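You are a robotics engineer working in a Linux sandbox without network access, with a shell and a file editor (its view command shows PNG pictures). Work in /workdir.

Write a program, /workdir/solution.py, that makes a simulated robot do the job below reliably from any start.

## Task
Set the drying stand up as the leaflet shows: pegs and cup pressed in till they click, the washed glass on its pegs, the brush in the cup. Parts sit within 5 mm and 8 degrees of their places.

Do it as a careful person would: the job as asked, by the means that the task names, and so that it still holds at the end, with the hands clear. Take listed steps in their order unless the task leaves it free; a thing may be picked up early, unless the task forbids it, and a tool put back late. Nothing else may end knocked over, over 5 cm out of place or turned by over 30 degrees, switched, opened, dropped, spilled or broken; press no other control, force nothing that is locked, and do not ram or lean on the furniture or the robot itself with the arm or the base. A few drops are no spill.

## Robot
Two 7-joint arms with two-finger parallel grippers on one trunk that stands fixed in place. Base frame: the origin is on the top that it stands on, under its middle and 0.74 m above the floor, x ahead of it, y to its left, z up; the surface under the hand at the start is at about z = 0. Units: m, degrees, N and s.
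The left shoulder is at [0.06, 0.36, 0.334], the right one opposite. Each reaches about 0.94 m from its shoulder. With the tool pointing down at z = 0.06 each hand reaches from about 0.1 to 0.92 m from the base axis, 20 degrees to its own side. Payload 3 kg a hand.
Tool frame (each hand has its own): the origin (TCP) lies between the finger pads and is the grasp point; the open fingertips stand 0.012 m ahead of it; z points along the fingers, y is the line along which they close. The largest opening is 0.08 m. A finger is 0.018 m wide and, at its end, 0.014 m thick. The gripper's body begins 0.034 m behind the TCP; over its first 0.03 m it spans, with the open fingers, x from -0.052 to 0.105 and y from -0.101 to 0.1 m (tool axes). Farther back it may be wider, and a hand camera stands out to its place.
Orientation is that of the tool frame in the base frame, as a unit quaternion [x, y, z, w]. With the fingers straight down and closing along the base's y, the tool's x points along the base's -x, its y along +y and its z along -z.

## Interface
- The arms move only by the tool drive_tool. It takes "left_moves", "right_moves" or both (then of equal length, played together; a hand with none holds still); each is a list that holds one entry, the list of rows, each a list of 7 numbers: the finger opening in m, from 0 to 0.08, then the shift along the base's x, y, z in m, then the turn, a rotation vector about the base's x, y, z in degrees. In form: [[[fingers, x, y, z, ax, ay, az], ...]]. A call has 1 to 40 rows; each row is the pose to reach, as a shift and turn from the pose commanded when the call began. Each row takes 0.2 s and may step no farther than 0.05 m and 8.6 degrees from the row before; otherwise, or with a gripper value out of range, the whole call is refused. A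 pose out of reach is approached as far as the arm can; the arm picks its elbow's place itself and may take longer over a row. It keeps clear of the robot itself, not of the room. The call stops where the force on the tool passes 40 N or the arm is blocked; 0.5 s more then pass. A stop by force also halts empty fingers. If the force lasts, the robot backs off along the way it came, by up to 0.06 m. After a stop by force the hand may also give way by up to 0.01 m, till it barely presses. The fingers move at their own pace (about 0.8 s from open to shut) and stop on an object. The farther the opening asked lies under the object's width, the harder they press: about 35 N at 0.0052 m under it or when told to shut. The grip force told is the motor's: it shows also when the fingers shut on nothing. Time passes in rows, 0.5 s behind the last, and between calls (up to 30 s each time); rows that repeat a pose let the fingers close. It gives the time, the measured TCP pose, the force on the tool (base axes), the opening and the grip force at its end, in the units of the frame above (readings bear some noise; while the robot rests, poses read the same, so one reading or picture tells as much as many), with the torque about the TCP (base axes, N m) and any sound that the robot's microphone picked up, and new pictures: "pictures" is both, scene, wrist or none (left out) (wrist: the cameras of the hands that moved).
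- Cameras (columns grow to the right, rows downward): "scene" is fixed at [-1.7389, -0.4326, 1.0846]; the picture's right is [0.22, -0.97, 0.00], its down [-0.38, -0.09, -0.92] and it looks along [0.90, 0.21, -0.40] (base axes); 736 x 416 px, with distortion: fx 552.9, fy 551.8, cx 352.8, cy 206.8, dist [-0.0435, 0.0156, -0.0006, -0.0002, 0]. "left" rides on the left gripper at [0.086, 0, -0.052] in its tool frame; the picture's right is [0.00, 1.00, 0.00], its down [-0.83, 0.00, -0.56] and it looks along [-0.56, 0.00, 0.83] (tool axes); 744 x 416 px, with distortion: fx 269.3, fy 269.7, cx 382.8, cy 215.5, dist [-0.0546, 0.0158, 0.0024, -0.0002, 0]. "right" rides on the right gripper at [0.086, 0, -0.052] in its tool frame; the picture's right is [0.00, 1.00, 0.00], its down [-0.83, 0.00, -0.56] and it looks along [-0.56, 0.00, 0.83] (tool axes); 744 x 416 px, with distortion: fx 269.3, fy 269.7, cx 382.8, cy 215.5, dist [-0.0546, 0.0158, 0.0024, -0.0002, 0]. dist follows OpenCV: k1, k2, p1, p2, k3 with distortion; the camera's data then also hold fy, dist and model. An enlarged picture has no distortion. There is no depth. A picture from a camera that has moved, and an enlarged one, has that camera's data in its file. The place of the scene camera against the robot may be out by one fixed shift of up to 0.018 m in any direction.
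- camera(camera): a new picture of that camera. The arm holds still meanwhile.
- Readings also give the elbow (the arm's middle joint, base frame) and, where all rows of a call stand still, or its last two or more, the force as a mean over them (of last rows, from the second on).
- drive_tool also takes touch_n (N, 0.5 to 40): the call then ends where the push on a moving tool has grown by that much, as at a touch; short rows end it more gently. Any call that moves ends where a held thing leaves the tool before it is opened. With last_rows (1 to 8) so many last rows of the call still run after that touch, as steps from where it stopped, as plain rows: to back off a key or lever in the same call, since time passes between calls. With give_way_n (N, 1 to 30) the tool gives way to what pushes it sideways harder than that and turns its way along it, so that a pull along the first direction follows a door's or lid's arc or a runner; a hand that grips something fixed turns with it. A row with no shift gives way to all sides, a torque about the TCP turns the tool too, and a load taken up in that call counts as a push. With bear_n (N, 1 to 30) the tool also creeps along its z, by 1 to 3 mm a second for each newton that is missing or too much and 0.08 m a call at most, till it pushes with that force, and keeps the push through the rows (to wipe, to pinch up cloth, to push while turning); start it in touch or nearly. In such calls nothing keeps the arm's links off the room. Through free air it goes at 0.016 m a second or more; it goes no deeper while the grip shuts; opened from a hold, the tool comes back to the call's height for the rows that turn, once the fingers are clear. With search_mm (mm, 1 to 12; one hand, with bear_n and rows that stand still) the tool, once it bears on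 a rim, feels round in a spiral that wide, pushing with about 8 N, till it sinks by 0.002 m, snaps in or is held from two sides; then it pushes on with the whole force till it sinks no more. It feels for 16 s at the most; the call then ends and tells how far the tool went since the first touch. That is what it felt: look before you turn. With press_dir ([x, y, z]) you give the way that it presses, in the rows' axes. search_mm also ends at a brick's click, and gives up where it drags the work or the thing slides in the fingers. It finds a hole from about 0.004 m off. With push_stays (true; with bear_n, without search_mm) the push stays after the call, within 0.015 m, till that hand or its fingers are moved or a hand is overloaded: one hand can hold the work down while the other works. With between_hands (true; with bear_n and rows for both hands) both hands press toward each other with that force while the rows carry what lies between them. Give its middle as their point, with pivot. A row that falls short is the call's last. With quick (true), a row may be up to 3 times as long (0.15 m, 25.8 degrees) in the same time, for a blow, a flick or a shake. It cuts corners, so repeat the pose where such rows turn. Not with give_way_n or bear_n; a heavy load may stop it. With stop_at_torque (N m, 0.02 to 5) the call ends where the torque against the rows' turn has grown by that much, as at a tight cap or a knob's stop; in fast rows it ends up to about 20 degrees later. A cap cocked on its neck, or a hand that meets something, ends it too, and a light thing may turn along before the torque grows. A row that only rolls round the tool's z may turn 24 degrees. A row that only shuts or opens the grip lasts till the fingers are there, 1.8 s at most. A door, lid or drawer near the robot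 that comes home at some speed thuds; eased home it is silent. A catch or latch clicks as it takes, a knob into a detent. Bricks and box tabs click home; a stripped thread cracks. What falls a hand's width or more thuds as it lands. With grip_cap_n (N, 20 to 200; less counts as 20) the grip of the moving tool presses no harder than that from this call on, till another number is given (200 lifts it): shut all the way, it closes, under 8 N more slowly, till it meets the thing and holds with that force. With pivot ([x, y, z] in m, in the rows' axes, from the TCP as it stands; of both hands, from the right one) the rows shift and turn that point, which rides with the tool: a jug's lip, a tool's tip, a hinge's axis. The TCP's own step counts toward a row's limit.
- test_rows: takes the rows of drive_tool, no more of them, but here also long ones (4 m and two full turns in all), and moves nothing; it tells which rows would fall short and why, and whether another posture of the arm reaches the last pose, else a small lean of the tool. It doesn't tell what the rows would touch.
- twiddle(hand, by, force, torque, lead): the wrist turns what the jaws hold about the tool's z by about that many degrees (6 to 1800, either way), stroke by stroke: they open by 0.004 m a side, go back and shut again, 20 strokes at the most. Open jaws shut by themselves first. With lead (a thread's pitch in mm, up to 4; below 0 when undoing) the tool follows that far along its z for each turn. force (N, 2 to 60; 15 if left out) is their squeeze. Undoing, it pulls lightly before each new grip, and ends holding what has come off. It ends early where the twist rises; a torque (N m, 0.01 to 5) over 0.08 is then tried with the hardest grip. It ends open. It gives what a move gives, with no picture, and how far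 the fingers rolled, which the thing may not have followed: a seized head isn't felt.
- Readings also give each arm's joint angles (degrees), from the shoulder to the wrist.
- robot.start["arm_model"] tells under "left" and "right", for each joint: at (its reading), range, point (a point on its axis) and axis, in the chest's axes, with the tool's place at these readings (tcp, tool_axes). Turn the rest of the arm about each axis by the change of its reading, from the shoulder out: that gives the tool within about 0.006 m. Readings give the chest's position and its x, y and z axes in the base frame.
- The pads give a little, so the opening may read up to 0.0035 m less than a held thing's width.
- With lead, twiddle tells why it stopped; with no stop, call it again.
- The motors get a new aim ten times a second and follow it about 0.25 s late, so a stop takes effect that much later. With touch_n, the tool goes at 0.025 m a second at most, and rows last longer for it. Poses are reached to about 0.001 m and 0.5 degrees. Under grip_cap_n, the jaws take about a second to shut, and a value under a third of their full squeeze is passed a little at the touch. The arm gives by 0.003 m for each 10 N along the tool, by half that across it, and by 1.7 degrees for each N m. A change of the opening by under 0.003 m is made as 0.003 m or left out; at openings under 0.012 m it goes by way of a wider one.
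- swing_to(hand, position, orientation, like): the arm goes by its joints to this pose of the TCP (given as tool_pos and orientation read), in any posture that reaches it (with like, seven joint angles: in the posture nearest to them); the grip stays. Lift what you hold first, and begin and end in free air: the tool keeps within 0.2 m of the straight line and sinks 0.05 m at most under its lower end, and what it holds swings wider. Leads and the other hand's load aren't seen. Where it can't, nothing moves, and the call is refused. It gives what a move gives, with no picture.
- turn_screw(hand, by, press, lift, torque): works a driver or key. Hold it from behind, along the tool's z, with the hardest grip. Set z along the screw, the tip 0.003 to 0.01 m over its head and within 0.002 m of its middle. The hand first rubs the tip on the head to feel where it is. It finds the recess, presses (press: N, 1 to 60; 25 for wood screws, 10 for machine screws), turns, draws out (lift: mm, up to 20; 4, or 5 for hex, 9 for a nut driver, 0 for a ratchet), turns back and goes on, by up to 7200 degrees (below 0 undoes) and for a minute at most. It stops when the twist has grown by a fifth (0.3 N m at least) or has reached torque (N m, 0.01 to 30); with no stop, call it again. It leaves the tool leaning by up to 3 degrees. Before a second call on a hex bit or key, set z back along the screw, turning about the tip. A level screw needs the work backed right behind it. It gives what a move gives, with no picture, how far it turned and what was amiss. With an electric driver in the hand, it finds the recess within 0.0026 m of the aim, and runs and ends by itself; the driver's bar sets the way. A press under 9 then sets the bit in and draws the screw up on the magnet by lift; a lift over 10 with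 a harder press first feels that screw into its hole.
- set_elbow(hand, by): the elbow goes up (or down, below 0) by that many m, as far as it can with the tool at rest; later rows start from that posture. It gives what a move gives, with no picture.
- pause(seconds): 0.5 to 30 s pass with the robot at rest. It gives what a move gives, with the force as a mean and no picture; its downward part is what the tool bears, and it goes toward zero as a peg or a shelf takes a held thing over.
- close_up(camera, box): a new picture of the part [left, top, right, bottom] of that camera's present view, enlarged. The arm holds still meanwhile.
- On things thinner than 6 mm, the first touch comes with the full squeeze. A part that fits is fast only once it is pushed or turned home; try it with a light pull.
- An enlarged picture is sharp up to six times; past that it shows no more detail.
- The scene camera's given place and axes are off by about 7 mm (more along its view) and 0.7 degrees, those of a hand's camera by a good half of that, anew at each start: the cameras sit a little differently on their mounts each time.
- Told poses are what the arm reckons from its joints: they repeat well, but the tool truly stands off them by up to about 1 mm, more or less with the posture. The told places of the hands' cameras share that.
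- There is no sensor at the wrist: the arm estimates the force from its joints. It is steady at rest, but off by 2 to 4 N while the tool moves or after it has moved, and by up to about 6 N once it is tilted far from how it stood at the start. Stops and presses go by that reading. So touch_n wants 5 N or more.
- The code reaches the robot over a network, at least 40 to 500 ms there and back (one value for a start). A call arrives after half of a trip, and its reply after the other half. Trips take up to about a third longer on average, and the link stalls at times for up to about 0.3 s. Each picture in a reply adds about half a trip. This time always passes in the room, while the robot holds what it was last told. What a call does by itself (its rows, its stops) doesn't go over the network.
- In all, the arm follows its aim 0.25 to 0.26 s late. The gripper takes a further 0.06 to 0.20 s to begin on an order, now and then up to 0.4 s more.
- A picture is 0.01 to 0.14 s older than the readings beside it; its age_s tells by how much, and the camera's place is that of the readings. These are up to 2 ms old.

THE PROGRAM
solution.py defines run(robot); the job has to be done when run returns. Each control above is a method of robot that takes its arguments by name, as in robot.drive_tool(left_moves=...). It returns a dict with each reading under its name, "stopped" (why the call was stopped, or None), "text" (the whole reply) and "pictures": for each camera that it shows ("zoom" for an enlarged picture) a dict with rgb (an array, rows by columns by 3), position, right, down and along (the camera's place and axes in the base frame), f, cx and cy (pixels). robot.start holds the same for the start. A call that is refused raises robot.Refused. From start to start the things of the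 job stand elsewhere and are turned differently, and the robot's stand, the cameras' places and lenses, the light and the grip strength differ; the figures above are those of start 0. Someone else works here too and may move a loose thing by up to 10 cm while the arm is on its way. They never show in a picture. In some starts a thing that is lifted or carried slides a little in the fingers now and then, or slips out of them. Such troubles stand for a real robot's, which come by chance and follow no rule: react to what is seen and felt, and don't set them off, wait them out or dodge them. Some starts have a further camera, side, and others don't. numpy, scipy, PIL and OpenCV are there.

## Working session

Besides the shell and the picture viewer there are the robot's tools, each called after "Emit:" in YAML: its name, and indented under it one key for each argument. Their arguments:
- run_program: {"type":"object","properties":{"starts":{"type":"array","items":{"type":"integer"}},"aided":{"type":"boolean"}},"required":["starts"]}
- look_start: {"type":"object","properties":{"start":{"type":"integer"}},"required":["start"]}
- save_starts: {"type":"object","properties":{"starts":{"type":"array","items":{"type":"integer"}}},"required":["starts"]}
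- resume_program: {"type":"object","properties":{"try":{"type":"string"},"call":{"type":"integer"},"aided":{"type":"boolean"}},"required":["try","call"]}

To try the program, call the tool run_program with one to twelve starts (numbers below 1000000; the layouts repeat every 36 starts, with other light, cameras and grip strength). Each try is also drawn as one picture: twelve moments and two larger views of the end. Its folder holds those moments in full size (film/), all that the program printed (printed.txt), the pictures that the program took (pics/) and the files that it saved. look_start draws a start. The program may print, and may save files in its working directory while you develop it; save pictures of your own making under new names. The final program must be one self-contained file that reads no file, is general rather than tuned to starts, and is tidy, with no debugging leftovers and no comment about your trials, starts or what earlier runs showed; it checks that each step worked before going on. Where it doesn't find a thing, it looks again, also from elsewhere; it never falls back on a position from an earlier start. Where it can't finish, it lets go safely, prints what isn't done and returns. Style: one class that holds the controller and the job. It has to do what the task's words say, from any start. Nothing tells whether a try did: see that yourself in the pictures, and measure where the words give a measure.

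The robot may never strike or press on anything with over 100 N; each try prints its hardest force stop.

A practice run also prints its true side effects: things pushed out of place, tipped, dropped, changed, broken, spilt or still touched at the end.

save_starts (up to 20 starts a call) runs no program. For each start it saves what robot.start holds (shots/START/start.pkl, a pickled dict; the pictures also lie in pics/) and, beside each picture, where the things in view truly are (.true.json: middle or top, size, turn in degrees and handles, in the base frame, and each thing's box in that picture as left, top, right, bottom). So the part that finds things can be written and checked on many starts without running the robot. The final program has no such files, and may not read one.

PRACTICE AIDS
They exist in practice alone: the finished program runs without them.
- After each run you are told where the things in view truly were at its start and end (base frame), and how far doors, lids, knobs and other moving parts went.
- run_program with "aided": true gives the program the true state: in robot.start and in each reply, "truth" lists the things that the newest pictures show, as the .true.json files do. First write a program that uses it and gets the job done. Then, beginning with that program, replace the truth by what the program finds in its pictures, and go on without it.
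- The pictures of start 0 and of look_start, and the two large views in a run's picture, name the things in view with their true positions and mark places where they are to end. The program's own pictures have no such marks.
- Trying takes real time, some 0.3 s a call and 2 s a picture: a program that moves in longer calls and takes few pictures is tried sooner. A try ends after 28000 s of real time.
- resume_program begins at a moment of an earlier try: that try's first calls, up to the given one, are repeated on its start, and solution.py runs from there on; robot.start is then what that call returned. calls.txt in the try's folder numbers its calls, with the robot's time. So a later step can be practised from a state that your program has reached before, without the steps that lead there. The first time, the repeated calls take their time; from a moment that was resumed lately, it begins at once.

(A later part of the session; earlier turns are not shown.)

```bash
cd /workdir; cat src/c_geom.py src/d_vis.py
```

```text
def unit(v):
    return v / np.maximum(np.linalg.norm(v, axis=-1, keepdims=True), 1e-12)


def angle(a, b):
    return np.degrees(np.arccos(np.clip(np.sum(unit(a) * unit(b), -1), -1, 1)))


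def turn(axis, degrees):
    """Rotation matrices about coordinate axis 0, 1 or 2."""
    c, s = np.cos(np.radians(degrees)), np.sin(np.radians(degrees))
    i, j = (axis + 1) % 3, (axis + 2) % 3
    m = np.zeros(np.shape(c) + (3, 3))
    m[..., axis, axis] = 1
    m[..., i, i], m[..., i, j], m[..., j, i], m[..., j, j] = c, -s, s, c
    return m


def frame(axes=np.eye(3), origin=(0, 0, 0)):
    pose = np.zeros(np.broadcast_shapes(np.shape(axes)[:-2], np.shape(origin)[:-1]) + (4, 4))
    pose[..., :3, :3], pose[..., :3, 3], pose[..., 3, 3] = axes, origin, 1
    return pose


def moved(pose, shift):
    return frame(pose[..., :3, :3], pose[..., :3, 3] + shift)


def into(pose, points):
    """Points given in a frame, expressed in that frame's parent."""
    return points @ np.swapaxes(pose[..., :3, :3], -1, -2) + pose[..., None, :3, 3]


def out_of(pose, points):
    return (points - pose[..., None, :3, 3]) @ pose[..., :3, :3]


def axis_frame(foot, axis):
    """A frame with z along the axis and y level."""
    axis = unit(np.asarray(axis, float))
    y = unit(np.cross(UP, axis)) if abs(axis[2]) < 0.9 else unit(np.cross(axis, (1.0, 0, 0)))
    return frame(np.column_stack([np.cross(y, axis), y, axis]), foot)


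def pose_gap(a, b):
    """The shift and the rotation vector that take pose a to pose b."""
    return b[:3, 3] - a[:3, 3], Rotation.from_matrix(b[:3, :3] @ a[:3, :3].T).as_rotvec(degrees=True)


def box_distance(points, low, high):
    d = np.maximum(np.subtract(low, points), points - high)
    return np.linalg.norm(np.maximum(d, 0), axis=-1) + np.minimum(d.max(-1), 0)


def ball_gap(a, a_radii, b, b_radii):
    """The least gap between two sets of balls, for each leading index."""
    square = (a * a).sum(-1)[..., None] + (b * b).sum(-1)[..., None, :] - 2 * a @ np.swapaxes(b, -1, -2)
    return (np.sqrt(np.maximum(square, 0)) - a_radii[:, None] - b_radii).min((-1, -2))


def surface_points(outline, spacing=0.007):
    """Points spread over a solid of revolution about z."""
    rings = []
    for a, b in zip(outline[:-1], outline[1:]):
        rings += list(np.linspace(a, b, max(1, round(np.linalg.norm(b - a) / spacing)), endpoint=False))
    points = []
    for z, r in rings + [outline[-1]]:
        t = np.linspace(0, 2 * np.pi, max(4, round(2 * np.pi * r / spacing)), endpoint=False)
        points.append(np.column_stack([r * np.cos(t), r * np.sin(t), np.full_like(t, z)]))
    return np.concatenate(points)


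def hand_boxes(opening):
    left = FINGER_BOXES + (0, opening / 2, 0)
    return np.concatenate([HAND_BOXES, left, np.sort(left * (1, -1, 1), axis=1)])


def box_edge_points(boxes):
    share = np.array([(x, y, z) for x in (0, 1) for y in (0, 0.25, 0.5, 0.75, 1) for z in (0, 1)])
    return (boxes[:, None, 0] * (1 - share) + boxes[:, None, 1] * share).reshape(-1, 3)


def link_frames(hand, joints):
    """The frames of the seven links and of the tool, for joint readings (..., 7)."""
    q = np.asarray(joints, float) * JOINT_SIGN[hand] + JOINT_ZERO
    pose, frames = frame(origin=ARM_FOOT[hand]), []
    for i, (a, d, alpha) in enumerate(LINKS):
        twist = turn(0, alpha)
        pose = pose @ frame(twist @ turn(2, q[..., i]), twist @ (a, 0, d))
        frames.append(pose)
    return np.stack(frames + [pose @ frame(turn(2, TOOL_TURN), (0, 0, TOOL_LENGTH))], -3)


def arm_balls(frames):
    """Middles of the balls that cover an arm and its hand, and their radii."""
    link = ARM_BALLS[:, 0].astype(int)
    arm = [into(frames[..., i, :, :], ARM_BALLS[link == i, 1:4]) for i in range(7)]
    balls = np.concatenate(arm + [into(frames[..., 7, :, :], HAND_BALLS[:, :3])], -2)
    return balls, np.r_[ARM_BALLS[:, 4], HAND_BALLS[:, 3]]


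def joint_room(joints):
    return np.minimum(joints - JOINT_LOW, JOINT_HIGH - joints).min(-1)


def postures(hand, poses, step=8.0):
    """All joint readings that reach the tool poses, sampled over the last joint, and their pose index."""
    last = np.arange(JOINT_LOW[6] + 4, JOINT_HIGH[6] - 3, step) * JOINT_SIGN[hand][6] + JOINT_ZERO[6]
    index, q7 = np.repeat(np.arange(len(poses)), len(last)), np.tile(last, len(poses))
    axes6 = poses[index, :3, :3] @ turn(2, -TOOL_TURN - q7) @ turn(0, -90)
    wrist = poses[index, :3, 3] - TOOL_LENGTH * poses[index, :3, 2] - LINKS[6][0] * axes6[:, :, 0]
    v = np.einsum("nij,ni->nj", axes6, ARM_FOOT[hand] + LINKS[0][1] * UP - wrist)
    upper, fore = complex(-LINKS[3][0], -LINKS[2][1]), complex(LINKS[4][0], LINKS[4][1])
    with np.errstate(invalid="ignore"):
        bend = np.arccos((abs(upper) ** 2 + abs(fore) ** 2 - (v * v).sum(1)) / (2 * abs(upper) * abs(fore)))
        q4 = bend + np.angle(upper) - np.angle(fore)
        v4 = upper * np.exp(-1j * q4) - fore
        roll = np.arcsin(v[:, 2] / v4.real)
    ok = np.isfinite(roll)
    index, q7, axes6, v, q4, v4, roll = (x[ok] for x in (index, q7, axes6, v, np.degrees(q4), v4, roll))
    found = []
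    for q5 in (roll, np.pi - roll):
        q6 = np.degrees(np.arctan2(v4.imag, v4.real * np.cos(q5)) - np.arctan2(v[:, 1], v[:, 0]))
        q5 = np.degrees(q5)
        m = axes6 @ turn(2, -q6) @ turn(0, -90) @ turn(2, -q5) @ turn(0, 90) @ turn(2, -q4) @ turn(0, -90)
        for s in (1, -1):
            shoulder = np.degrees([np.arctan2(s * m[:, 1, 2], s * m[:, 0, 2]), s * np.arccos(np.clip(m[:, 2, 2], -1, 1)),
                                   np.arctan2(s * m[:, 2, 1], -s * m[:, 2, 0])])
            found.append(np.column_stack([*shoulder, q4, q5, q6, q7]))
    joints = (np.concatenate(found) - JOINT_ZERO) * JOINT_SIGN[hand]
    joints = (joints - JOINT_LOW) % 360 + JOINT_LOW
    ok = joint_room(joints) > 3
    return joints[ok], np.tile(index, 4)[ok]


def straight_path(hand, joints, goal):
    """The joint readings along a straight tool move with the least joint motion, as the arm makes it."""
    joints = np.array(joints, float)
    start = link_frames(hand, joints)[7]
    shift, spin = pose_gap(start, goal)
    count = int(max(np.linalg.norm(shift) / 0.01, np.linalg.norm(spin) / 4)) + 1
    path = [joints]
    for t in np.arange(1, count + 1) / count:
        aim = frame(Rotation.from_rotvec(spin * t, degrees=True).as_matrix() @ start[:3, :3], start[:3, 3] + shift * t)
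        for _ in range(3):
            frames = link_frames(hand, joints)
            axes = frames[:7, :3, 2] * JOINT_SIGN[hand][:, None]
            jacobian = np.hstack([np.cross(axes, frames[7, :3, 3] - frames[:7, :3, 3]), axes]).T
            miss, twist = pose_gap(frames[7], aim)
            error = np.r_[miss, np.radians(twist)]
            joints = joints + np.degrees(jacobian.T @ np.linalg.solve(jacobian @ jacobian.T + 1e-5 * np.eye(6), error))
        if np.linalg.norm(error) > 1e-3 or np.abs(joints - path[-1]).max() > 15:
            return None
        path.append(joints)


@lru_cache
def grips(name, final):
    """The ways to grip a kind of part at which neither fingers nor hand meet the rest of it.

    Each has the tool's pose in the part's frame.  Final grips are for putting the part in.
    """
    shape = KINDS[name]
    points = surface_points(shape.outline, 0.003)
    ways = []
    for rank, (height, width) in enumerate(shape.holds if final else shape.takes):
        wider = np.hypot(points[:, 0], points[:, 1]) > width / 2 + 0.0003
        for lean in range(-60, 61, 15) if final else range(-180, 180, 15):
            for depth in (0.0,) if final else (0.0, 0.004, -0.003, -0.0055):
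                axes = turn(1, lean + 180)
                cost = (lean / 30) ** 2 if final else min(((abs(lean) - 90) / 50) ** 2, 1) + (lean > 0)
                ways.append((frame(axes, height * UP - (PAD_MIDDLE - depth) * axes[:, 2]), width, wider,
                             cost + (depth / 0.004) ** 2 + 0.7 * rank))
    for height, width, aside in () if final else shape.pinches:
        beyond = np.abs(points[:, 2] - height) > width / 2 + 0.0003
        for flip in (90, -90):
            axes = turn(1, -90) @ turn(2, flip)
            ways.append((frame(axes, (PAD_MIDDLE + aside, 0, height)), width, beyond, 1.5))
    found = []
    for pose, width, untouched, cost in ways:
        boxes = hand_boxes(width)
        gaps = box_distance(out_of(pose, points)[:, None], boxes[:, 0], boxes[:, 1])
        if gaps[:, :len(HAND_BOXES)].min() > 0.004 and gaps[untouched].min(initial=1) > 0.0015:
            found.append(Record(pose=pose, width=width, cost=cost))
    return found


def hands_gap(a, a_opening, b, b_opening):
    """The least gap between a hand at pose a and the other at each of the poses b."""
    def gap(pose, opening, other_opening):
        boxes = hand_boxes(other_opening)
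        points = into(pose, box_edge_points(hand_boxes(opening)))
        return box_distance(points[..., None, :], boxes[:, 0], boxes[:, 1]).min((-1, -2))

    between = np.linalg.inv(a) @ b
    return np.minimum(gap(between, b_opening, a_opening), gap(np.linalg.inv(between), a_opening, b_opening))


def backed(pose, distance):
    return moved(pose, -distance * pose[..., :3, 2])


def other_hand(hand):
    return HANDS[hand == "left"]


def combinations(*values):
    return [grid.ravel() for grid in np.meshgrid(*values, indexing="ij")]


def make_view(picture, hand):
    """A picture with its camera model; the pose is corrected later by the camera's mount."""
    axes = np.column_stack([picture["right"], picture["down"], picture["along"]])
    told = frame(Rotation.from_matrix(axes).as_matrix(), picture["position"])
    dist = np.zeros(5) if picture.get("dist") is None else np.array(picture["dist"], float)
    return Record(hand=hand, told=told, pose=told, dist=dist, rgb=picture["rgb"],
                  free=np.ones(picture["rgb"].shape[:2], np.uint8), tone=None, cue=(None, None),
                  focal=np.array([picture["f"], picture.get("fy", picture["f"])]),
                  middle=np.array([picture["cx"], picture["cy"]]) - 0.5)


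def edge_map(view):
    """The direction of the edge at each pixel, as the cosine and sine of twice its angle, faded where it is faint."""
    smooth = blur(view.tone, 0.7)
    across, down = (cv2.Sobel(smooth, -1, dx, 1 - dx, scale=1 / 8) for dx in (1, 0))
    energy = (across ** 2 + down ** 2).sum(-1) + (0.015 * smooth[..., 0] + 1) ** 2
    return np.dstack([(across ** 2 - down ** 2).sum(-1), 2 * (across * down).sum(-1)]) * (view.free / energy)[..., None]


def ramp(value, low, high):
    return np.clip((value - low) / (high - low), 0, 1)


def colour_cue(view, colour):
    """How much each pixel looks like a part of that colour, from 0 to 1."""
    if view.cue[0] != colour:
        light, red, yellow = blur(view.tone, 0.8).transpose(2, 0, 1)
        level = np.median(light[::4, ::4])
        strength = np.hypot(red, yellow) / (light + 0.1 * level)
        if colour == "black":
            cue = ramp(light / level, 0.68, 0.48) * ramp(strength, 0.3, 0.2)
        elif colour == "white":
            size = int(0.0065 * view.focal[0] / max(view.pose[2, 3], 0.1)) * 2 + 3
            ridge = cv2.morphologyEx(light, cv2.MORPH_TOPHAT, np.ones((size, size), np.uint8))
            cue = ramp(ridge / (light + 1), 0.02, 0.1) * ramp(strength, 0.15, 0.09) * ramp(light / level, 0.6, 0.8)
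        else:
            hue, spread, weak, strong, glaring = COLOURS[colour]
            off = np.abs((np.degrees(np.arctan2(red, yellow)) - hue + 180) % 360 - 180)
            cue = ramp(off, spread + 5, spread - 3) * ramp(strength, weak, strong) * ramp(strength, glaring + 0.1, glaring)
        view.cue = colour, np.float32(cue * view.free)
    return view.cue[1]


def project(view, points):
    """Pixels of points; those behind the camera or far beside it land outside the picture."""
    p = (points - view.pose[:3, 3]) @ view.pose[:3, :3]
    x, y = (np.clip(p[..., i] / np.maximum(p[..., 2], 1e-6), -2, 2) for i in (0, 1))
    k1, k2, p1, p2, k3 = view.dist
    r2 = x * x + y * y
    gain = 1 + r2 * (k1 + r2 * (k2 + r2 * k3))
    bent = [x * gain + 2 * p1 * x * y + p2 * (r2 + 2 * x * x), y * gain + p1 * (r2 + 2 * y * y) + 2 * p2 * x * y]
    return np.stack(bent, -1) * view.focal + view.middle


def in_picture(view, pixels, margin=2):
    """Whether pixels lie inside the picture and are not hidden by the camera's own hand."""
    inside = ((pixels >= margin) & (pixels <= np.array(view.rgb.shape[1::-1]) - 1 - margin)).all(-1)
    return inside & (sample(view.free, pixels) > 0)


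def sample(image, pixels):
    """The image's values at pixels (..., 2)."""
    flat = np.resize(pixels.astype(np.float32).reshape(-1, 2), (pixels[..., 0].size // 1024 + 1, 1024, 2))
    values = cv2.remap(image, flat, None, cv2.INTER_LINEAR, borderMode=cv2.BORDER_REPLICATE)
    return values.reshape(-1, *image.shape[2:])[:pixels[..., 0].size].reshape(pixels.shape[:-1] + image.shape[2:])


def plan_grid(low, high, height, spacing):
    x, y = np.meshgrid(np.arange(low[0], high[0], spacing), np.arange(low[1], high[1], spacing), indexing="ij")
    return np.stack([x, y, np.full_like(x, height)], -1)


def blur(image, sigma):
    return cv2.GaussianBlur(image, (0, 0), sigma)


def ring_map(view, grid, spacing):
    """How much each place of a level grid looks like the middle of a socket's white ring."""
    pixels = project(view, grid)
    plan = sample(np.float32(view.rgb).mean(-1), pixels)
    half = int(0.013 / spacing)
    radius = np.hypot(*np.mgrid[-half:half + 1, -half:half + 1]) * spacing
    pattern = blur(np.float32((radius > HOLE_RADIUS) & (radius < RING_RADIUS)), 0.0008 / spacing)
    match = cv2.matchTemplate(cv2.copyMakeBorder(plan, *[half] * 4, cv2.BORDER_REPLICATE), pattern, cv2.TM_CCOEFF_NORMED)
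    return match * in_picture(view, pixels, 6)


def match_sockets(view, middle, radius):
    """How well the best pose of the base within a square round the middle fits the rings in a view, and that pose."""
    grid = plan_grid(middle - radius, middle + radius, BASE_TOP, 0.001)
    match = blur(cv2.dilate(ring_map(view, grid, 0.001), np.ones((5, 5))), 1)
    best = 0, None
    for yaw in range(-88, 89, 2):
        steps = np.round(SOCKETS @ turn(2, yaw).T / 0.001).astype(int)
        total = sum(np.roll(match, -step[:2], (0, 1)) for step in steps) / len(steps)
        if total.max() > best[0]:
            best = total.max(), frame(turn(2, yaw), grid.reshape(-1, 3)[total.argmax()] * (1, 1, 0))
    return best


def ring_middle(view, guess, reach):
    """The middle of the ring near a guessed place, on the same level, or None."""
    spacing = 0.0005
    grid = plan_grid(guess - reach - 0.013, guess + reach + 0.013, guess[2], spacing)
    match = ring_map(view, grid, spacing) * (np.linalg.norm(grid - guess, axis=-1) < reach)
    if match.max() < 0.7:
        return None
    middle = grid.reshape(-1, 3)[match.argmax()]
    around = np.radians(np.arange(0, 360, 7.5))
    spokes = np.column_stack([np.cos(around), np.sin(around), 0 * around])
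    radii = np.arange(0.003, 0.0115, 0.0002)
    for _ in range(4):
        light = sample(np.float32(view.rgb).mean(-1), project(view, middle + spokes[:, None] * radii[:, None]))
        light = np.maximum(light - (light.max(1, keepdims=True) + np.median(light[:, -1])) / 2, 0) + 1e-9
        reach_out = light @ radii / light.sum(1)
        terms = np.column_stack([spokes[:, :2], np.ones(len(spokes))])
        middle = middle + np.r_[np.linalg.lstsq(terms, reach_out, rcond=None)[0][:2], 0]
    return middle if np.std(reach_out) < 0.0004 else None


def blot(mask, view, points):
    """Clears a mask where the hull of those points lies that are in front of the camera."""
    points = points[out_of(view.pose, points)[:, 2] > 0.01]
    if len(points) > 2:
        cv2.fillConvexPoly(mask, cv2.convexHull(np.int32(project(view, points))), 0)


@lru_cache
def contour_marks(name, spacing):
    """Places on a part's rims and sides that can show as contour: z, radius, normal, angle and whether on a side."""
    outline = KINDS[name].outline
    closed = np.vstack([(outline[0, 0], 0), outline, (outline[-1, 0], 0)])
    runs = np.diff(closed, axis=0)
    normals = unit(runs[:, ::-1] * (-1, 1))
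    marks = []
    for (z, r), before, after in zip(outline, normals[:-1], normals[1:]):
        if before[1] * after[0] - before[0] * after[1] > 0.05:
            count = max(6, int(2 * np.pi * r / spacing))
            marks += [(z, r, *unit(before + after), 2 * np.pi * i / count, 0) for i in range(count)]
    for start, run, normal in zip(closed, runs, normals):
        count = int(run[0] / spacing)
        marks += [(*(start + run * (i + 0.5) / count), *normal, way, 1) for i in range(count) for way in (-1, 1)]
    return np.array(marks).T


def contour(view, name, pose, spacing):
    """Points that may lie on a part's outer contour at poses (..., 4, 4), their outward directions, and which do."""
    z, r, rise, spread, around, side = contour_marks(name, spacing)
    eye = out_of(pose, view.pose[None, :3, 3])
    graze = side * r / (np.hypot(eye[..., 0], eye[..., 1]) + 1e-9)
    around = np.arctan2(eye[..., 1], eye[..., 0]) + np.where(side, around * np.arccos(np.minimum(graze, 1)), around)
    c, s, zero = np.cos(around), np.sin(around), np.zeros_like(around)
    points, normal = np.stack([r * c, r * s, z + zero], -1), np.stack([spread * c, spread * s, rise + zero], -1)
    sight = unit(points - eye)
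    across = unit(np.cross(sight, np.stack([-s, c, zero], -1)))
    outward = np.where(side[:, None], normal, across * np.sign((across * normal).sum(-1, keepdims=True)))
    shown = ~pierces(KINDS[name].outline, points + 0.00005 * outward, sight) & (graze < 1)
    return into(pose, points), outward @ np.swapaxes(pose[..., :3, :3], -1, -2), shown


def pierces(outline, points, sight):
    """Whether the lines through the points along the sight directions pass through the solid."""
    nearest = -(points[..., :2] * sight[..., :2]).sum(-1) / ((sight[..., :2] ** 2).sum(-1) + 1e-12)
    climb = np.where(np.abs(sight[..., 2]) < 1e-9, 1e-9, sight[..., 2])
    hit = np.zeros(nearest.shape, bool)
    for (z0, r0), (z1, r1) in zip(outline[:-1], outline[1:]):
        if z1 > z0:
            ends = (z0 - points[..., 2]) / climb, (z1 - points[..., 2]) / climb
            p = points + np.clip(nearest, np.minimum(*ends), np.maximum(*ends))[..., None] * sight
            hit |= np.hypot(p[..., 0], p[..., 1]) < r0 + (r1 - r0) * (p[..., 2] - z0) / (z1 - z0)
    return hit


def edge_offsets(view, points, outward, reach):
    """How far outward of each contour point the picture shows an edge, how clear it is, and a pixel's size there."""
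    pixels = project(view, points)
    way = (project(view, points + 0.001 * outward) - pixels) / 0.001
    pixel = 1 / np.linalg.norm(way, axis=-1)
    way = way * pixel[:, None]
    step = max(0.5, reach / np.median(pixel) / 12)
    steps, aside = np.arange(-19, 20) * step, max(1.0, step)
    line = pixels[:, None] + steps[:, None] * way[:, None]
    beside = way[:, None, ::-1] * (aside, -aside)
    lines = gaussian_filter1d(sample(view.tone, np.array([line - beside, line, line + beside])), 1.0, axis=2)
    profile = lines.mean(0)
    slope = np.linalg.norm(profile[:, 2:] - profile[:, :-2], axis=-1)
    slant = np.linalg.norm(lines[2] - lines[0], axis=-1)[:, 1:-1] * step / aside
    clear = np.maximum(slope ** 2 - slant ** 2, 0) / (slope ** 2 + (0.02 * profile[:, 1:-1, 0] + 1.5) ** 2)
    offsets = steps[1:-1] * pixel[:, None]
    merit = (clear * np.exp(-(offsets / np.maximum(reach, 2 * pixel)[:, None]) ** 2) * slope ** 0.3)[:, 1:-1]
    merit *= (slope[:, 1:-1] >= slope[:, :-2]) & (slope[:, 1:-1] >= slope[:, 2:])
    rows, best = np.arange(len(points)), merit.argmax(1) + 1
    low, top, high = (slope[rows, best + i] for i in (-1, 0, 1))
    shift = np.clip((high - low) / (2 * (2 * top - low - high) + 1e-6), -0.5, 0.5)
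    return offsets[rows, best] + shift * step * pixel, clear[rows, best] * (merit.max(1) > 0), pixel


def middle_of(name, pose):
    return pose[..., :3, 3] + pose[..., :3, 2] * KINDS[name].length / 2


def fit_part(views, name, pose, reach=0.004, give=(0.02,) * 3 + (0.5,) * 3, axes=np.eye(3)):
    """The pose near the given one at which a part's contour meets the edges in the views.

    give tells how far its middle may be off along the axes, and how far it may be turned about them (radians).
    """
    basis = np.kron(np.eye(2), axes)
    stiffness = basis @ np.diag(10 * np.asarray(give, float) ** -2) @ basis.T
    damping = np.diag([0.002 ** -2] * 3 + [0.08 ** -2] * 3)
    total = np.zeros(6)
    for near in np.geomspace(reach, 0.0005, 7):
        middle, rows = middle_of(name, pose), []
        for view in views:
            points, outward, shown = contour(view, name, pose, 0.002)
            shown &= in_picture(view, project(view, points), 4)
            if shown.any():
                points, outward = points[shown], outward[shown]
                rows.append(np.column_stack([*edge_offsets(view, points, outward, near), outward, np.cross(points - middle, outward)]))
        if not rows:
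            break
        rows = np.concatenate(rows)
        offset, clear, pixel, terms = *rows[:, :3].T, rows[:, 3:]
        change, scale = np.zeros(6), np.maximum(near / 2, 0.8 * pixel)
        for _ in range(4):
            weighted = terms.T * clear / (1 + ((offset - terms @ change) / scale) ** 2) ** 2 / scale ** 2
            change = np.linalg.solve(weighted @ terms + damping + stiffness, weighted @ offset - stiffness @ total)
        total += change
        spin = Rotation.from_rotvec(change[3:]).as_matrix()
        pose = frame(spin @ pose[:3, :3], middle + change[:3] + spin @ (pose[:3, 3] - middle))
    return pose


def agreement(view, name, pose):
    """How well a view shows a part at that pose: the share of its contour in view, on an edge, and of its colour."""
    points, outward, shown = contour(view, name, pose, 0.002)
    seen = shown & in_picture(view, project(view, points), 4)
    if seen.sum() < 8:
        return np.zeros(3)
    offset, clear, pixel = edge_offsets(view, points[seen], outward[seen], 0.0005)
    inside = sample(colour_cue(view, KINDS[name].colour), project(view, points[seen] - 0.003 * outward[seen]))
    return np.array([seen.sum() / shown.sum(), np.mean(clear / (1 + (offset / np.maximum(0.0006, pixel)) ** 4)), inside.mean()])


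def likeness(views, name, pose):
    """How well the views together show a part at that pose, from 0 to 1."""
    seen, edged, coloured = np.array([agreement(view, name, pose) for view in views]).T
    weight = seen ** 2 / max((seen ** 2).sum(), 0.5)
    return (weight @ edged) * ramp(weight @ coloured, 0.05, 0.3)


def scan(view, name, poses, radius, count):
    """The few best matches among the poses, each tried at all level shifts up to the radius."""
    middle = middle_of(name, poses).mean(0)
    shifts = plan_grid((-radius, -radius), (radius, radius), 0, 0.0035).reshape(-1, 3)
    shifts = shifts[np.linalg.norm(shifts, axis=1) < radius]
    slides = project(view, middle + shifts) - project(view, middle)
    soft = 0.0016 * view.focal[0] / np.linalg.norm(middle - view.pose[:3, 3])
    edges = blur(edge_map(view), soft)
    cue = blur(colour_cue(view, KINDS[name].colour), soft)
    found = []
    for pose, points, outward, shown in zip(poses, *contour(view, name, poses, 0.005)):
        pixels = project(view, points[shown])
        way = project(view, points[shown] + 0.003 * outward[shown]) - pixels
        double = 2 * np.arctan2(way[:, 1], way[:, 0])
        at = pixels + slides[:, None]
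        edged = sample(edges, at).reshape(len(at), -1) @ np.column_stack([np.cos(double), np.sin(double)]).ravel()
        score = (edged + 0.6 * (sample(cue, at - way) - sample(cue, at + way)).sum(1)) / len(pixels)
        found.append((score.max(), moved(pose, shifts[score.argmax()])))
    best = []
    for _, pose in sorted(found, key=lambda match: -match[0]):
        if all(angle(pose[:3, 2], other[:3, 2]) > 20 or np.linalg.norm(pose[:3, 3] - other[:3, 3]) > 0.02 for other in best):
            best.append(pose)
        if len(best) == count:
            break
    return best
```

```bash
cd /workdir; cat src/e_class.py
```

```text
class Setback(Exception):
    """A step did not work out and has to be tried anew."""


class DryingStand:
    """The controller of the two arms and the job that they do."""

    def __init__(self, robot):
        self.robot = robot
        self.now = robot.start
        self.stand = None
        self.parts = [Record(name=name, pose=None, done=False) for name, _ in STEPS]
        self.held = dict.fromkeys(HANDS)
        self.opening = dict.fromkeys(HANDS, OPEN)
        self.mount = {hand: frame() for hand in HANDS}
        self.white = {hand: np.ones(3) for hand in HANDS}
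        self.lens = {hand: make_view(robot.start["pictures"][hand], hand) for hand in HANDS}
        for hand, lens in self.lens.items():
            lens.on_tool = np.linalg.inv(self.tool(hand)) @ lens.told
        self.random = np.random.default_rng(0)

    # ----- Readings and moves -----

    def joints(self, hand):
        return np.array(self.now[hand + "_joint angles"], float)

    def tool(self, hand):
        return frame(Rotation.from_quat(self.now[hand + "_orientation"]).as_matrix(), self.now[hand + "_tool_pos"])

    def is_held(self, part):
        return any(load is not None and load.part is part for load in self.held.values())

    def drive(self, hand, goal=None, opening=None, step=0.03, rest=0, **options):
        """Moves the tool straight to the goal and tells why it was stopped, if it was."""
        shift, spin = pose_gap(self.tool(hand), goal) if goal is not None else (np.zeros(3), np.zeros(3))
        if opening is not None:
            self.opening[hand] = float(np.clip(opening, 0, OPEN))
        count = min(int(max(np.linalg.norm(shift) / step, np.linalg.norm(spin) / 7)) + 1, 40 - rest)
        shares = list(np.arange(1, count + 1) / count) + [1.0] * rest
        rows = [[self.opening[hand], *(np.r_[shift, spin] * share).tolist()] for share in shares]
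        self.now = self.robot.drive_tool(**{hand + "_moves": [rows]}, **options)
        return self.now["stopped"]

    def swing(self, hand, joints):
        goal = link_frames(hand, joints)[7]
        self.now = self.robot.swing_to(
            hand=hand, position=goal[:3, 3].tolist(), like=joints.tolist(),
            orientation=Rotation.from_matrix(goal[:3, :3]).as_quat().tolist())
        if self.now["stopped"]:
            raise Setback(f"the {hand} arm was stopped: {self.now['stopped']}")

    def travel(self, hand, joints):
        """Takes the arm to these joint readings along a route that is free."""
        for _ in range(12):
            route = self.route(hand, self.joints(hand), joints)
            if route is None:
                raise Setback(f"the {hand} arm has no free route")
            for corner in route:
                self.swing(hand, corner)
                if np.abs(self.joints(hand) - corner).max() > 6 and corner is not route[-1]:
                    break
            else:
                return
        raise Setback(f"the {hand} arm does not follow its route")

    def go(self, hand, joints):
        """Parks the other arm and takes this one to these joint readings."""
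        if np.abs(self.joints(other_hand(hand)) - PARKED).max() > 8:
            self.travel(other_hand(hand), PARKED)
        self.travel(hand, joints)

    # ----- Clearances -----

    def room_distance(self, points):
        """How far points are from the table, the board, the base, the leaflet and the walls."""
        if self.stand is None:
            return points[..., 2] - LEAFLET_TOP * (points[..., 0] > 0.48) - 0.14 * (points[..., 0] <= 0.48)
        p = out_of(self.stand, points.reshape(-1, 3))
        x, y, z = p.T
        lean = np.radians(LEAFLET_LEAN)
        face = (LEAFLET_FOOT - x) * np.cos(lean) + (z - BOARD_TOP) * np.sin(lean)
        leaflet = np.max([face, np.abs(y) - LEAFLET_HALF, z - LEAFLET_TOP], 0)
        boxes = [box_distance(p, *box) for box in (BOARD, BASE, NEXT_TABLE)]
        return np.min([z, BACK_WALL - x, y - SIDE_WALL, leaflet, *boxes], 0).reshape(points.shape[:-1])

    def clutter(self, skip=None):
        """Points on the holders and on all parts that are not in a hand."""
        if self.stand is None:
            return np.full((1, 3), 10.0)
        points = [into(self.stand, surface_points(np.array([(BOARD_TOP + 0.005, r), (top, r)])) + (x, y, 0))
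                  for x, y, r, top in HOLDERS + [BRUSH_HOLDER]]
        for part in self.parts:
            if part is not skip and part.pose is not None and not self.is_held(part):
                points.append(into(part.pose, surface_points(KINDS[part.name].outline)))
        return np.concatenate(points)

    def hand_clearance(self, poses, opening, skip=None):
        """The least distance of the hand from the room and the parts, at each tool pose."""
        boxes = hand_boxes(opening)
        gap = np.minimum(self.room_distance(into(poses, box_edge_points(boxes))).min(-1), 0.04)
        points = self.clutter(skip)
        low, high = boxes[:, 0].min(0), boxes[:, 1].max(0)
        for i in np.flatnonzero(gap > 0):
            local = out_of(poses[i], points)
            local = local[((local > low - gap[i]) & (local < high + gap[i])).all(1)]
            gap[i] = box_distance(local[:, None], boxes[:, 0], boxes[:, 1]).min(initial=gap[i])
        return gap

    def load_clearance(self, hand, poses):
        """The least distance of the held part from the room and the other parts."""
        load = self.held[hand]
        if not load:
            return np.full(len(poses), 0.04)
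        points = into(poses @ load.pose, surface_points(KINDS[load.part.name].outline, 0.012))
        return np.minimum(self.room_distance(points), cKDTree(self.clutter()).query(points)[0]).min(-1)

    def arm_slack(self, hand, joints, other_joints=PARKED):
        """How much more than needed the arm keeps off the room, the parts and the robot itself."""
        other = other_hand(hand)
        balls, radii = arm_balls(link_frames(hand, joints))
        links = len(ARM_BALLS)
        arm = balls[:, 8:links]
        room = np.minimum(self.room_distance(arm), cKDTree(self.clutter()).query(arm)[0]) - radii[8:links]
        other_balls, other_radii = arm_balls(link_frames(other, other_joints))
        fixed = np.concatenate([MAST_BALLS] + [FOOT_BALLS + np.r_[ARM_FOOT[h], 0] for h in HANDS])
        return np.min([
            room.min(-1) - 0.022,
            ball_gap(balls[:, 8:], radii[8:], fixed[:, :3], fixed[:, 3]) - 0.012,
            ball_gap(arm, radii[8:links], other_balls, other_radii) - 0.02,
            ball_gap(balls[:, links:], radii[links:], other_balls[:links], other_radii[:links]) - 0.02,
            ball_gap(balls[:, FOREARM + 2:], radii[FOREARM + 2:], balls[:, :10], radii[:10]) - 0.012,
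            ball_gap(balls[:, links:], radii[links:], balls[:, 14:FOREARM + 3], radii[14:FOREARM + 3]) - 0.005], 0)

    # ----- Planning -----

    def route(self, hand, start, goal):
        """The corners of a free route in joint space, cut into swings that stay near a straight line."""
        other = self.joints(other_hand(hand))

        def slack(joints):
            poses = link_frames(hand, joints)[:, 7]
            near = np.minimum(self.hand_clearance(poses, self.opening[hand]), self.load_clearance(hand, poses))
            apart = hands_gap(link_frames(other_hand(hand), other)[7], self.opening[other_hand(hand)], poses, self.opening[hand])
            return np.min([self.arm_slack(hand, joints, other), near - 0.025, apart - 0.035], 0)

        def line(a, b):
            return np.linspace(a, b, int(np.abs((b - a) * (1, 1, 1, 1, 0.6, 0.6, 0.3)).max() / 2) + 2)

        ends = np.minimum(slack(np.array([start, goal])) - 0.002, 0)

        def free(a, b):
            path = line(a, b)
            need = np.minimum(*[np.minimum(end + 0.0005 * np.abs(path - q).max(1), 0) for end, q in zip(ends, (start, goal))])
            return all((slack(path[i::4]) >= need[i::4]).all() for i in range(min(4, len(path))))

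        def swings(a, b):
            tips = link_frames(hand, line(a, b))[:, 7, :3, 3]
            stray = np.linalg.norm(tips - np.linspace(tips[0], tips[-1], len(tips)), axis=1).max()
            if stray < 0.12 and tips[:, 2].min() > min(tips[0, 2], tips[-1, 2]) - 0.025 and np.abs(b - a).max() < 150:
                return [b]
            return swings(a, (a + b) / 2) + swings((a + b) / 2, b)

        def raised(joints, height):
            path = straight_path(hand, joints, moved(link_frames(hand, joints)[7], height * UP))
            return joints if path is None or joint_room(path[-1]) < 3 else path[-1]

        def corners():
            yield []
            for height in (0.05, 0.11, 0.2):
                a, b = raised(start, height), raised(goal, height)
                yield from ([a], [b], [a, b])
            for count in range(150):
                a, b = raised(start, 0.1 * (count % 3)), raised(goal, 0.1 * (count % 3))
                middle = (a + b) / 2 + (PARKED - (a + b) / 2) * self.random.random() * (1, 1, 1, 1, 1, 1, 0)
                middle = np.clip(middle + self.random.normal(0, 3 + count / 3, 7), JOINT_LOW + 5, JOINT_HIGH - 5)
                if slack(middle[None])[0] > 0:
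                    yield [a, middle, b] if count % 3 else [middle]

        for via in corners():
            points = [start, *via, goal]
            legs = [leg for leg in zip(points[:-1], points[1:]) if np.abs(leg[1] - leg[0]).max() > 0.3]
            if all(free(a, b) for a, b in legs):
                return [corner for a, b in legs for corner in swings(a, b)]
        return None

    def reach(self, hand, poses):
        """For each tool pose the best posture that is free, and its cost; infinite where there is none."""
        cost, best = np.full(len(poses), np.inf), np.zeros((len(poses), 7))
        for first in range(0, len(poses), 150):
            joints, index = postures(hand, poses[first:first + 150])
            strain = ((joints - JOINT_EASY) / 90) ** 2 @ JOINT_WEIGHT + (np.maximum(18 - joint_room(joints), 0) / 10) ** 2
            order = np.lexsort((strain, index))
            joints, index, strain = joints[order], index[order] + first, strain[order]
            rank = np.arange(len(index)) - np.searchsorted(index, index)
            for low, high in ((0, 1), (1, 4), (4, 10), (10, 16), (16, 22), (22, 28)):
                tried = np.flatnonzero((rank >= low) & (rank < high) & (strain < np.minimum(cost[index], 5)))
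                if len(tried):
                    slack = self.arm_slack(hand, joints[tried])
                    total = strain[tried] + np.where(slack > 0, (np.maximum(0.03 - slack, 0) / 0.02) ** 2, np.inf)
                    for i, value in zip(tried, total):
                        if value < cost[index[i]]:
                            cost[index[i]], best[index[i]] = value, joints[i]
        return cost, best

    def way_out(self, hand, joints, shift, opening, skip, other_joints=PARKED):
        """The posture at the end of a straight shift of the tool, if that way is free."""
        path = straight_path(hand, joints, moved(link_frames(hand, joints)[7], shift))
        if path is None or joint_room(path).min() < 3 or self.arm_slack(hand, path, other_joints).min() < -0.004:
            return None
        return path[-1] if self.hand_clearance(link_frames(hand, path)[:, 7], opening, skip).min() > 0.0005 else None

    def stances(self, hand, part, part_pose, ways, step=15.0):
        """The postures in which a hand has a part at a pose by one of these grips, cheapest first."""
        which, rolls = combinations(np.arange(len(ways)), np.arange(0, 360, step))
        poses = axis_frame(part_pose[:3, 3], part_pose[:3, 2]) @ frame(turn(2, rolls)) @ np.array([way.pose for way in ways])[which]
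        upright = (np.abs(poses[:, 2, 1]) < 0.6) & (poses[:, 2, 2] < -0.3)
        which, poses = which[upright], poses[upright]
        widths = np.array([way.width for way in ways])[which]
        cramp, openings = np.full(len(poses), np.inf), widths + SPARE
        for spare, extra in ((SPARE, 0), (SPARE / 2, 1), (SPARE / 4, 3)):
            for width in set(widths[cramp > extra]):
                chosen = np.flatnonzero((widths == width) & (cramp > extra))
                gap = self.hand_clearance(poses[chosen], width + spare, part)
                value = np.where(gap > 0.001, (np.maximum(0.008 - gap, 0) / 0.004) ** 2 + extra, np.inf)
                better = value < cramp[chosen]
                cramp[chosen[better]], openings[chosen[better]] = value[better], width + spare
        cost = cramp + np.array([way.cost for way in ways])[which] + (poses[:, 2, 1] / 0.25) ** 2 + 2 * (1 + poses[:, 2, 2])
        chosen = [i for i in np.argsort(cost)[:250] if cost[i] < np.inf]
        strains, postures_found = self.reach(hand, poses[chosen])
        found = [Record(hand=hand, grip=ways[which[i]], pose=poses[i], opening=openings[i], joints=joints, cost=cost[i] + strain)
                 for i, strain, joints in zip(chosen, strains, postures_found) if strain < np.inf]
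        return sorted(found, key=lambda stance: stance.cost)

    def open_stance(self, stances, part, shift):
        """The first of the stances that has a free way in, with the posture from which that way starts."""
        for stance in stances[:25]:
            stance.shift = shift(stance)
            stance.over = self.way_out(stance.hand, stance.joints, stance.shift, stance.opening, part)
            if stance.over is not None:
                return stance
        return None

    def plan_put(self, hand, part, place, ways):
        """How a hand can bring a part down to its place by one of these grips."""
        return self.open_stance(self.stances(hand, part, place.pose, ways), part, lambda _: place.rise * UP)

    def plan_take(self, part, place):
        """How to pick a part up: by a grip that also puts it in, or by one from which the other hand takes it."""
        def way_in(stance):
            axis = part.pose[:3, 2]
            return 0.065 * (unit(axis + UP * 0.3) if axis[2] > 0.6 else UP)

        offers = []
        for hand in HANDS:
            for final in (True, False):
                stances = self.stances(hand, part, part.pose, grips(part.name, final), 15 if final else 7.5)
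                offers += [(stance.cost + 2.5 * (not final), final, stance) for stance in stances[:12]]
        refused = []
        for cost, final, stance in sorted(offers, key=lambda offer: offer[0]):
            key = stance.hand, id(stance.grip)
            if key not in refused and len(refused) < 10 and self.open_stance([stance], part, way_in):
                if (self.plan_put(stance.hand, part, place, [stance.grip]) if final
                        else self.plan_handover(stance.hand, part, place, stance.grip)):
                    stance.cost, stance.final = cost, final
                    return stance
                refused.append(key)
        return None

    def plan_handover(self, giver, part, place, grip):
        """Where the two hands can meet so that the other takes a part by a grip that puts it in."""
        taker, side = other_hand(giver), 1 if giver == "left" else -1
        puts = self.stances(taker, part, place.pose, grips(part.name, True))
        ways = list({id(stance.grip): stance.grip for stance in puts}.values())[:8]
        if not ways:
            return None
        which, rolls = combinations(np.arange(len(ways)), np.arange(0, 360, 30.0))
        holds = frame(turn(2, rolls)) @ np.array([way.pose for way in ways])[which]
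        gap = np.array([hands_gap(grip.pose, grip.width + SPARE, np.array([hold, backed(hold, 0.02)]), ways[i].width + SPARE).min()
                        for i, hold in zip(which, holds)])
        facing = holds[:, :2, 0] @ grip.pose[:2, 2]
        awkward = np.array([way.cost for way in ways])[which] + 0.5 * (1 - facing) + (np.maximum(0.006 - gap, 0) / 0.002) ** 2
        chosen = [i for i in np.argsort(awkward) if gap[i] > 0.002][:5]
        x, y, z, heading, tilt, roll = combinations(
            (0.24, 0.32), (-0.06, 0.06), (0.14, 0.21), -side * np.array([65, 90, 115]), (35, 55, 75), (-40, -20, 0, 20, 40))
        roll = roll - np.degrees(np.arctan2(grip.pose[1, 2], grip.pose[0, 2]))
        meets = frame(turn(2, heading) @ turn(1, tilt) @ turn(2, roll), np.column_stack([x, y, z]))
        give_cost, give = self.reach(giver, meets @ grip.pose)
        give_cost += 6 * z
        best = np.argsort(give_cost)[:150]
        best = best[np.isfinite(give_cost[best])]
        best = best[self.hand_clearance(meets[best] @ grip.pose, grip.width + SPARE, part) > 0.025]
        offers = []
        for i in chosen:
            take_cost, take = self.reach(taker, meets[best] @ holds[i])
            offers += [(awkward[i] + give_cost[m] + take_cost[k], i, m, take[k]) for k, m in enumerate(best) if take_cost[k] < np.inf]
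        for cost, i, m, take in sorted(offers, key=lambda offer: offer[0])[:40]:
            hold, gives = meets[m] @ holds[i], meets[m] @ grip.pose
            way = ways[which[i]]
            over = self.way_out(taker, take, 0.06 * meets[m, :3, 2], way.width + SPARE, part, give[m])
            if over is not None and self.way_out(giver, give[m], -0.09 * gives[:3, 2], grip.width + SPARE, part, take) is not None:
                return Record(cost=cost, give=give[m], over=over, grip=Record(pose=holds[i], width=way.width, cost=0), hold=hold)
        return None

    def plan_view(self, hand, target, distance, yaws, slants=(0,), sides=(0,)):
        """The cost and posture of the best of these views of a point by a hand's camera."""
        yaw, slant, side = combinations(yaws, slants, sides)
        axes = turn(2, side) @ turn(1, slant) @ turn(2, yaw - side) @ turn(1, 180) @ turn(2, 90)
        camera = frame(turn(1, -CAMERA_LEAN) @ turn(2, 90), CAMERA_AT)
        poses = frame(axes, target - distance * axes[:, :, 2]) @ np.linalg.inv(camera)
        cost, joints = self.reach(hand, poses)
        cost += (slant / 25) ** 2 + np.where(self.hand_clearance(poses, self.opening[hand]) > 0.025, 0, np.inf)
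        return cost.min(), joints[cost.argmin()]
```

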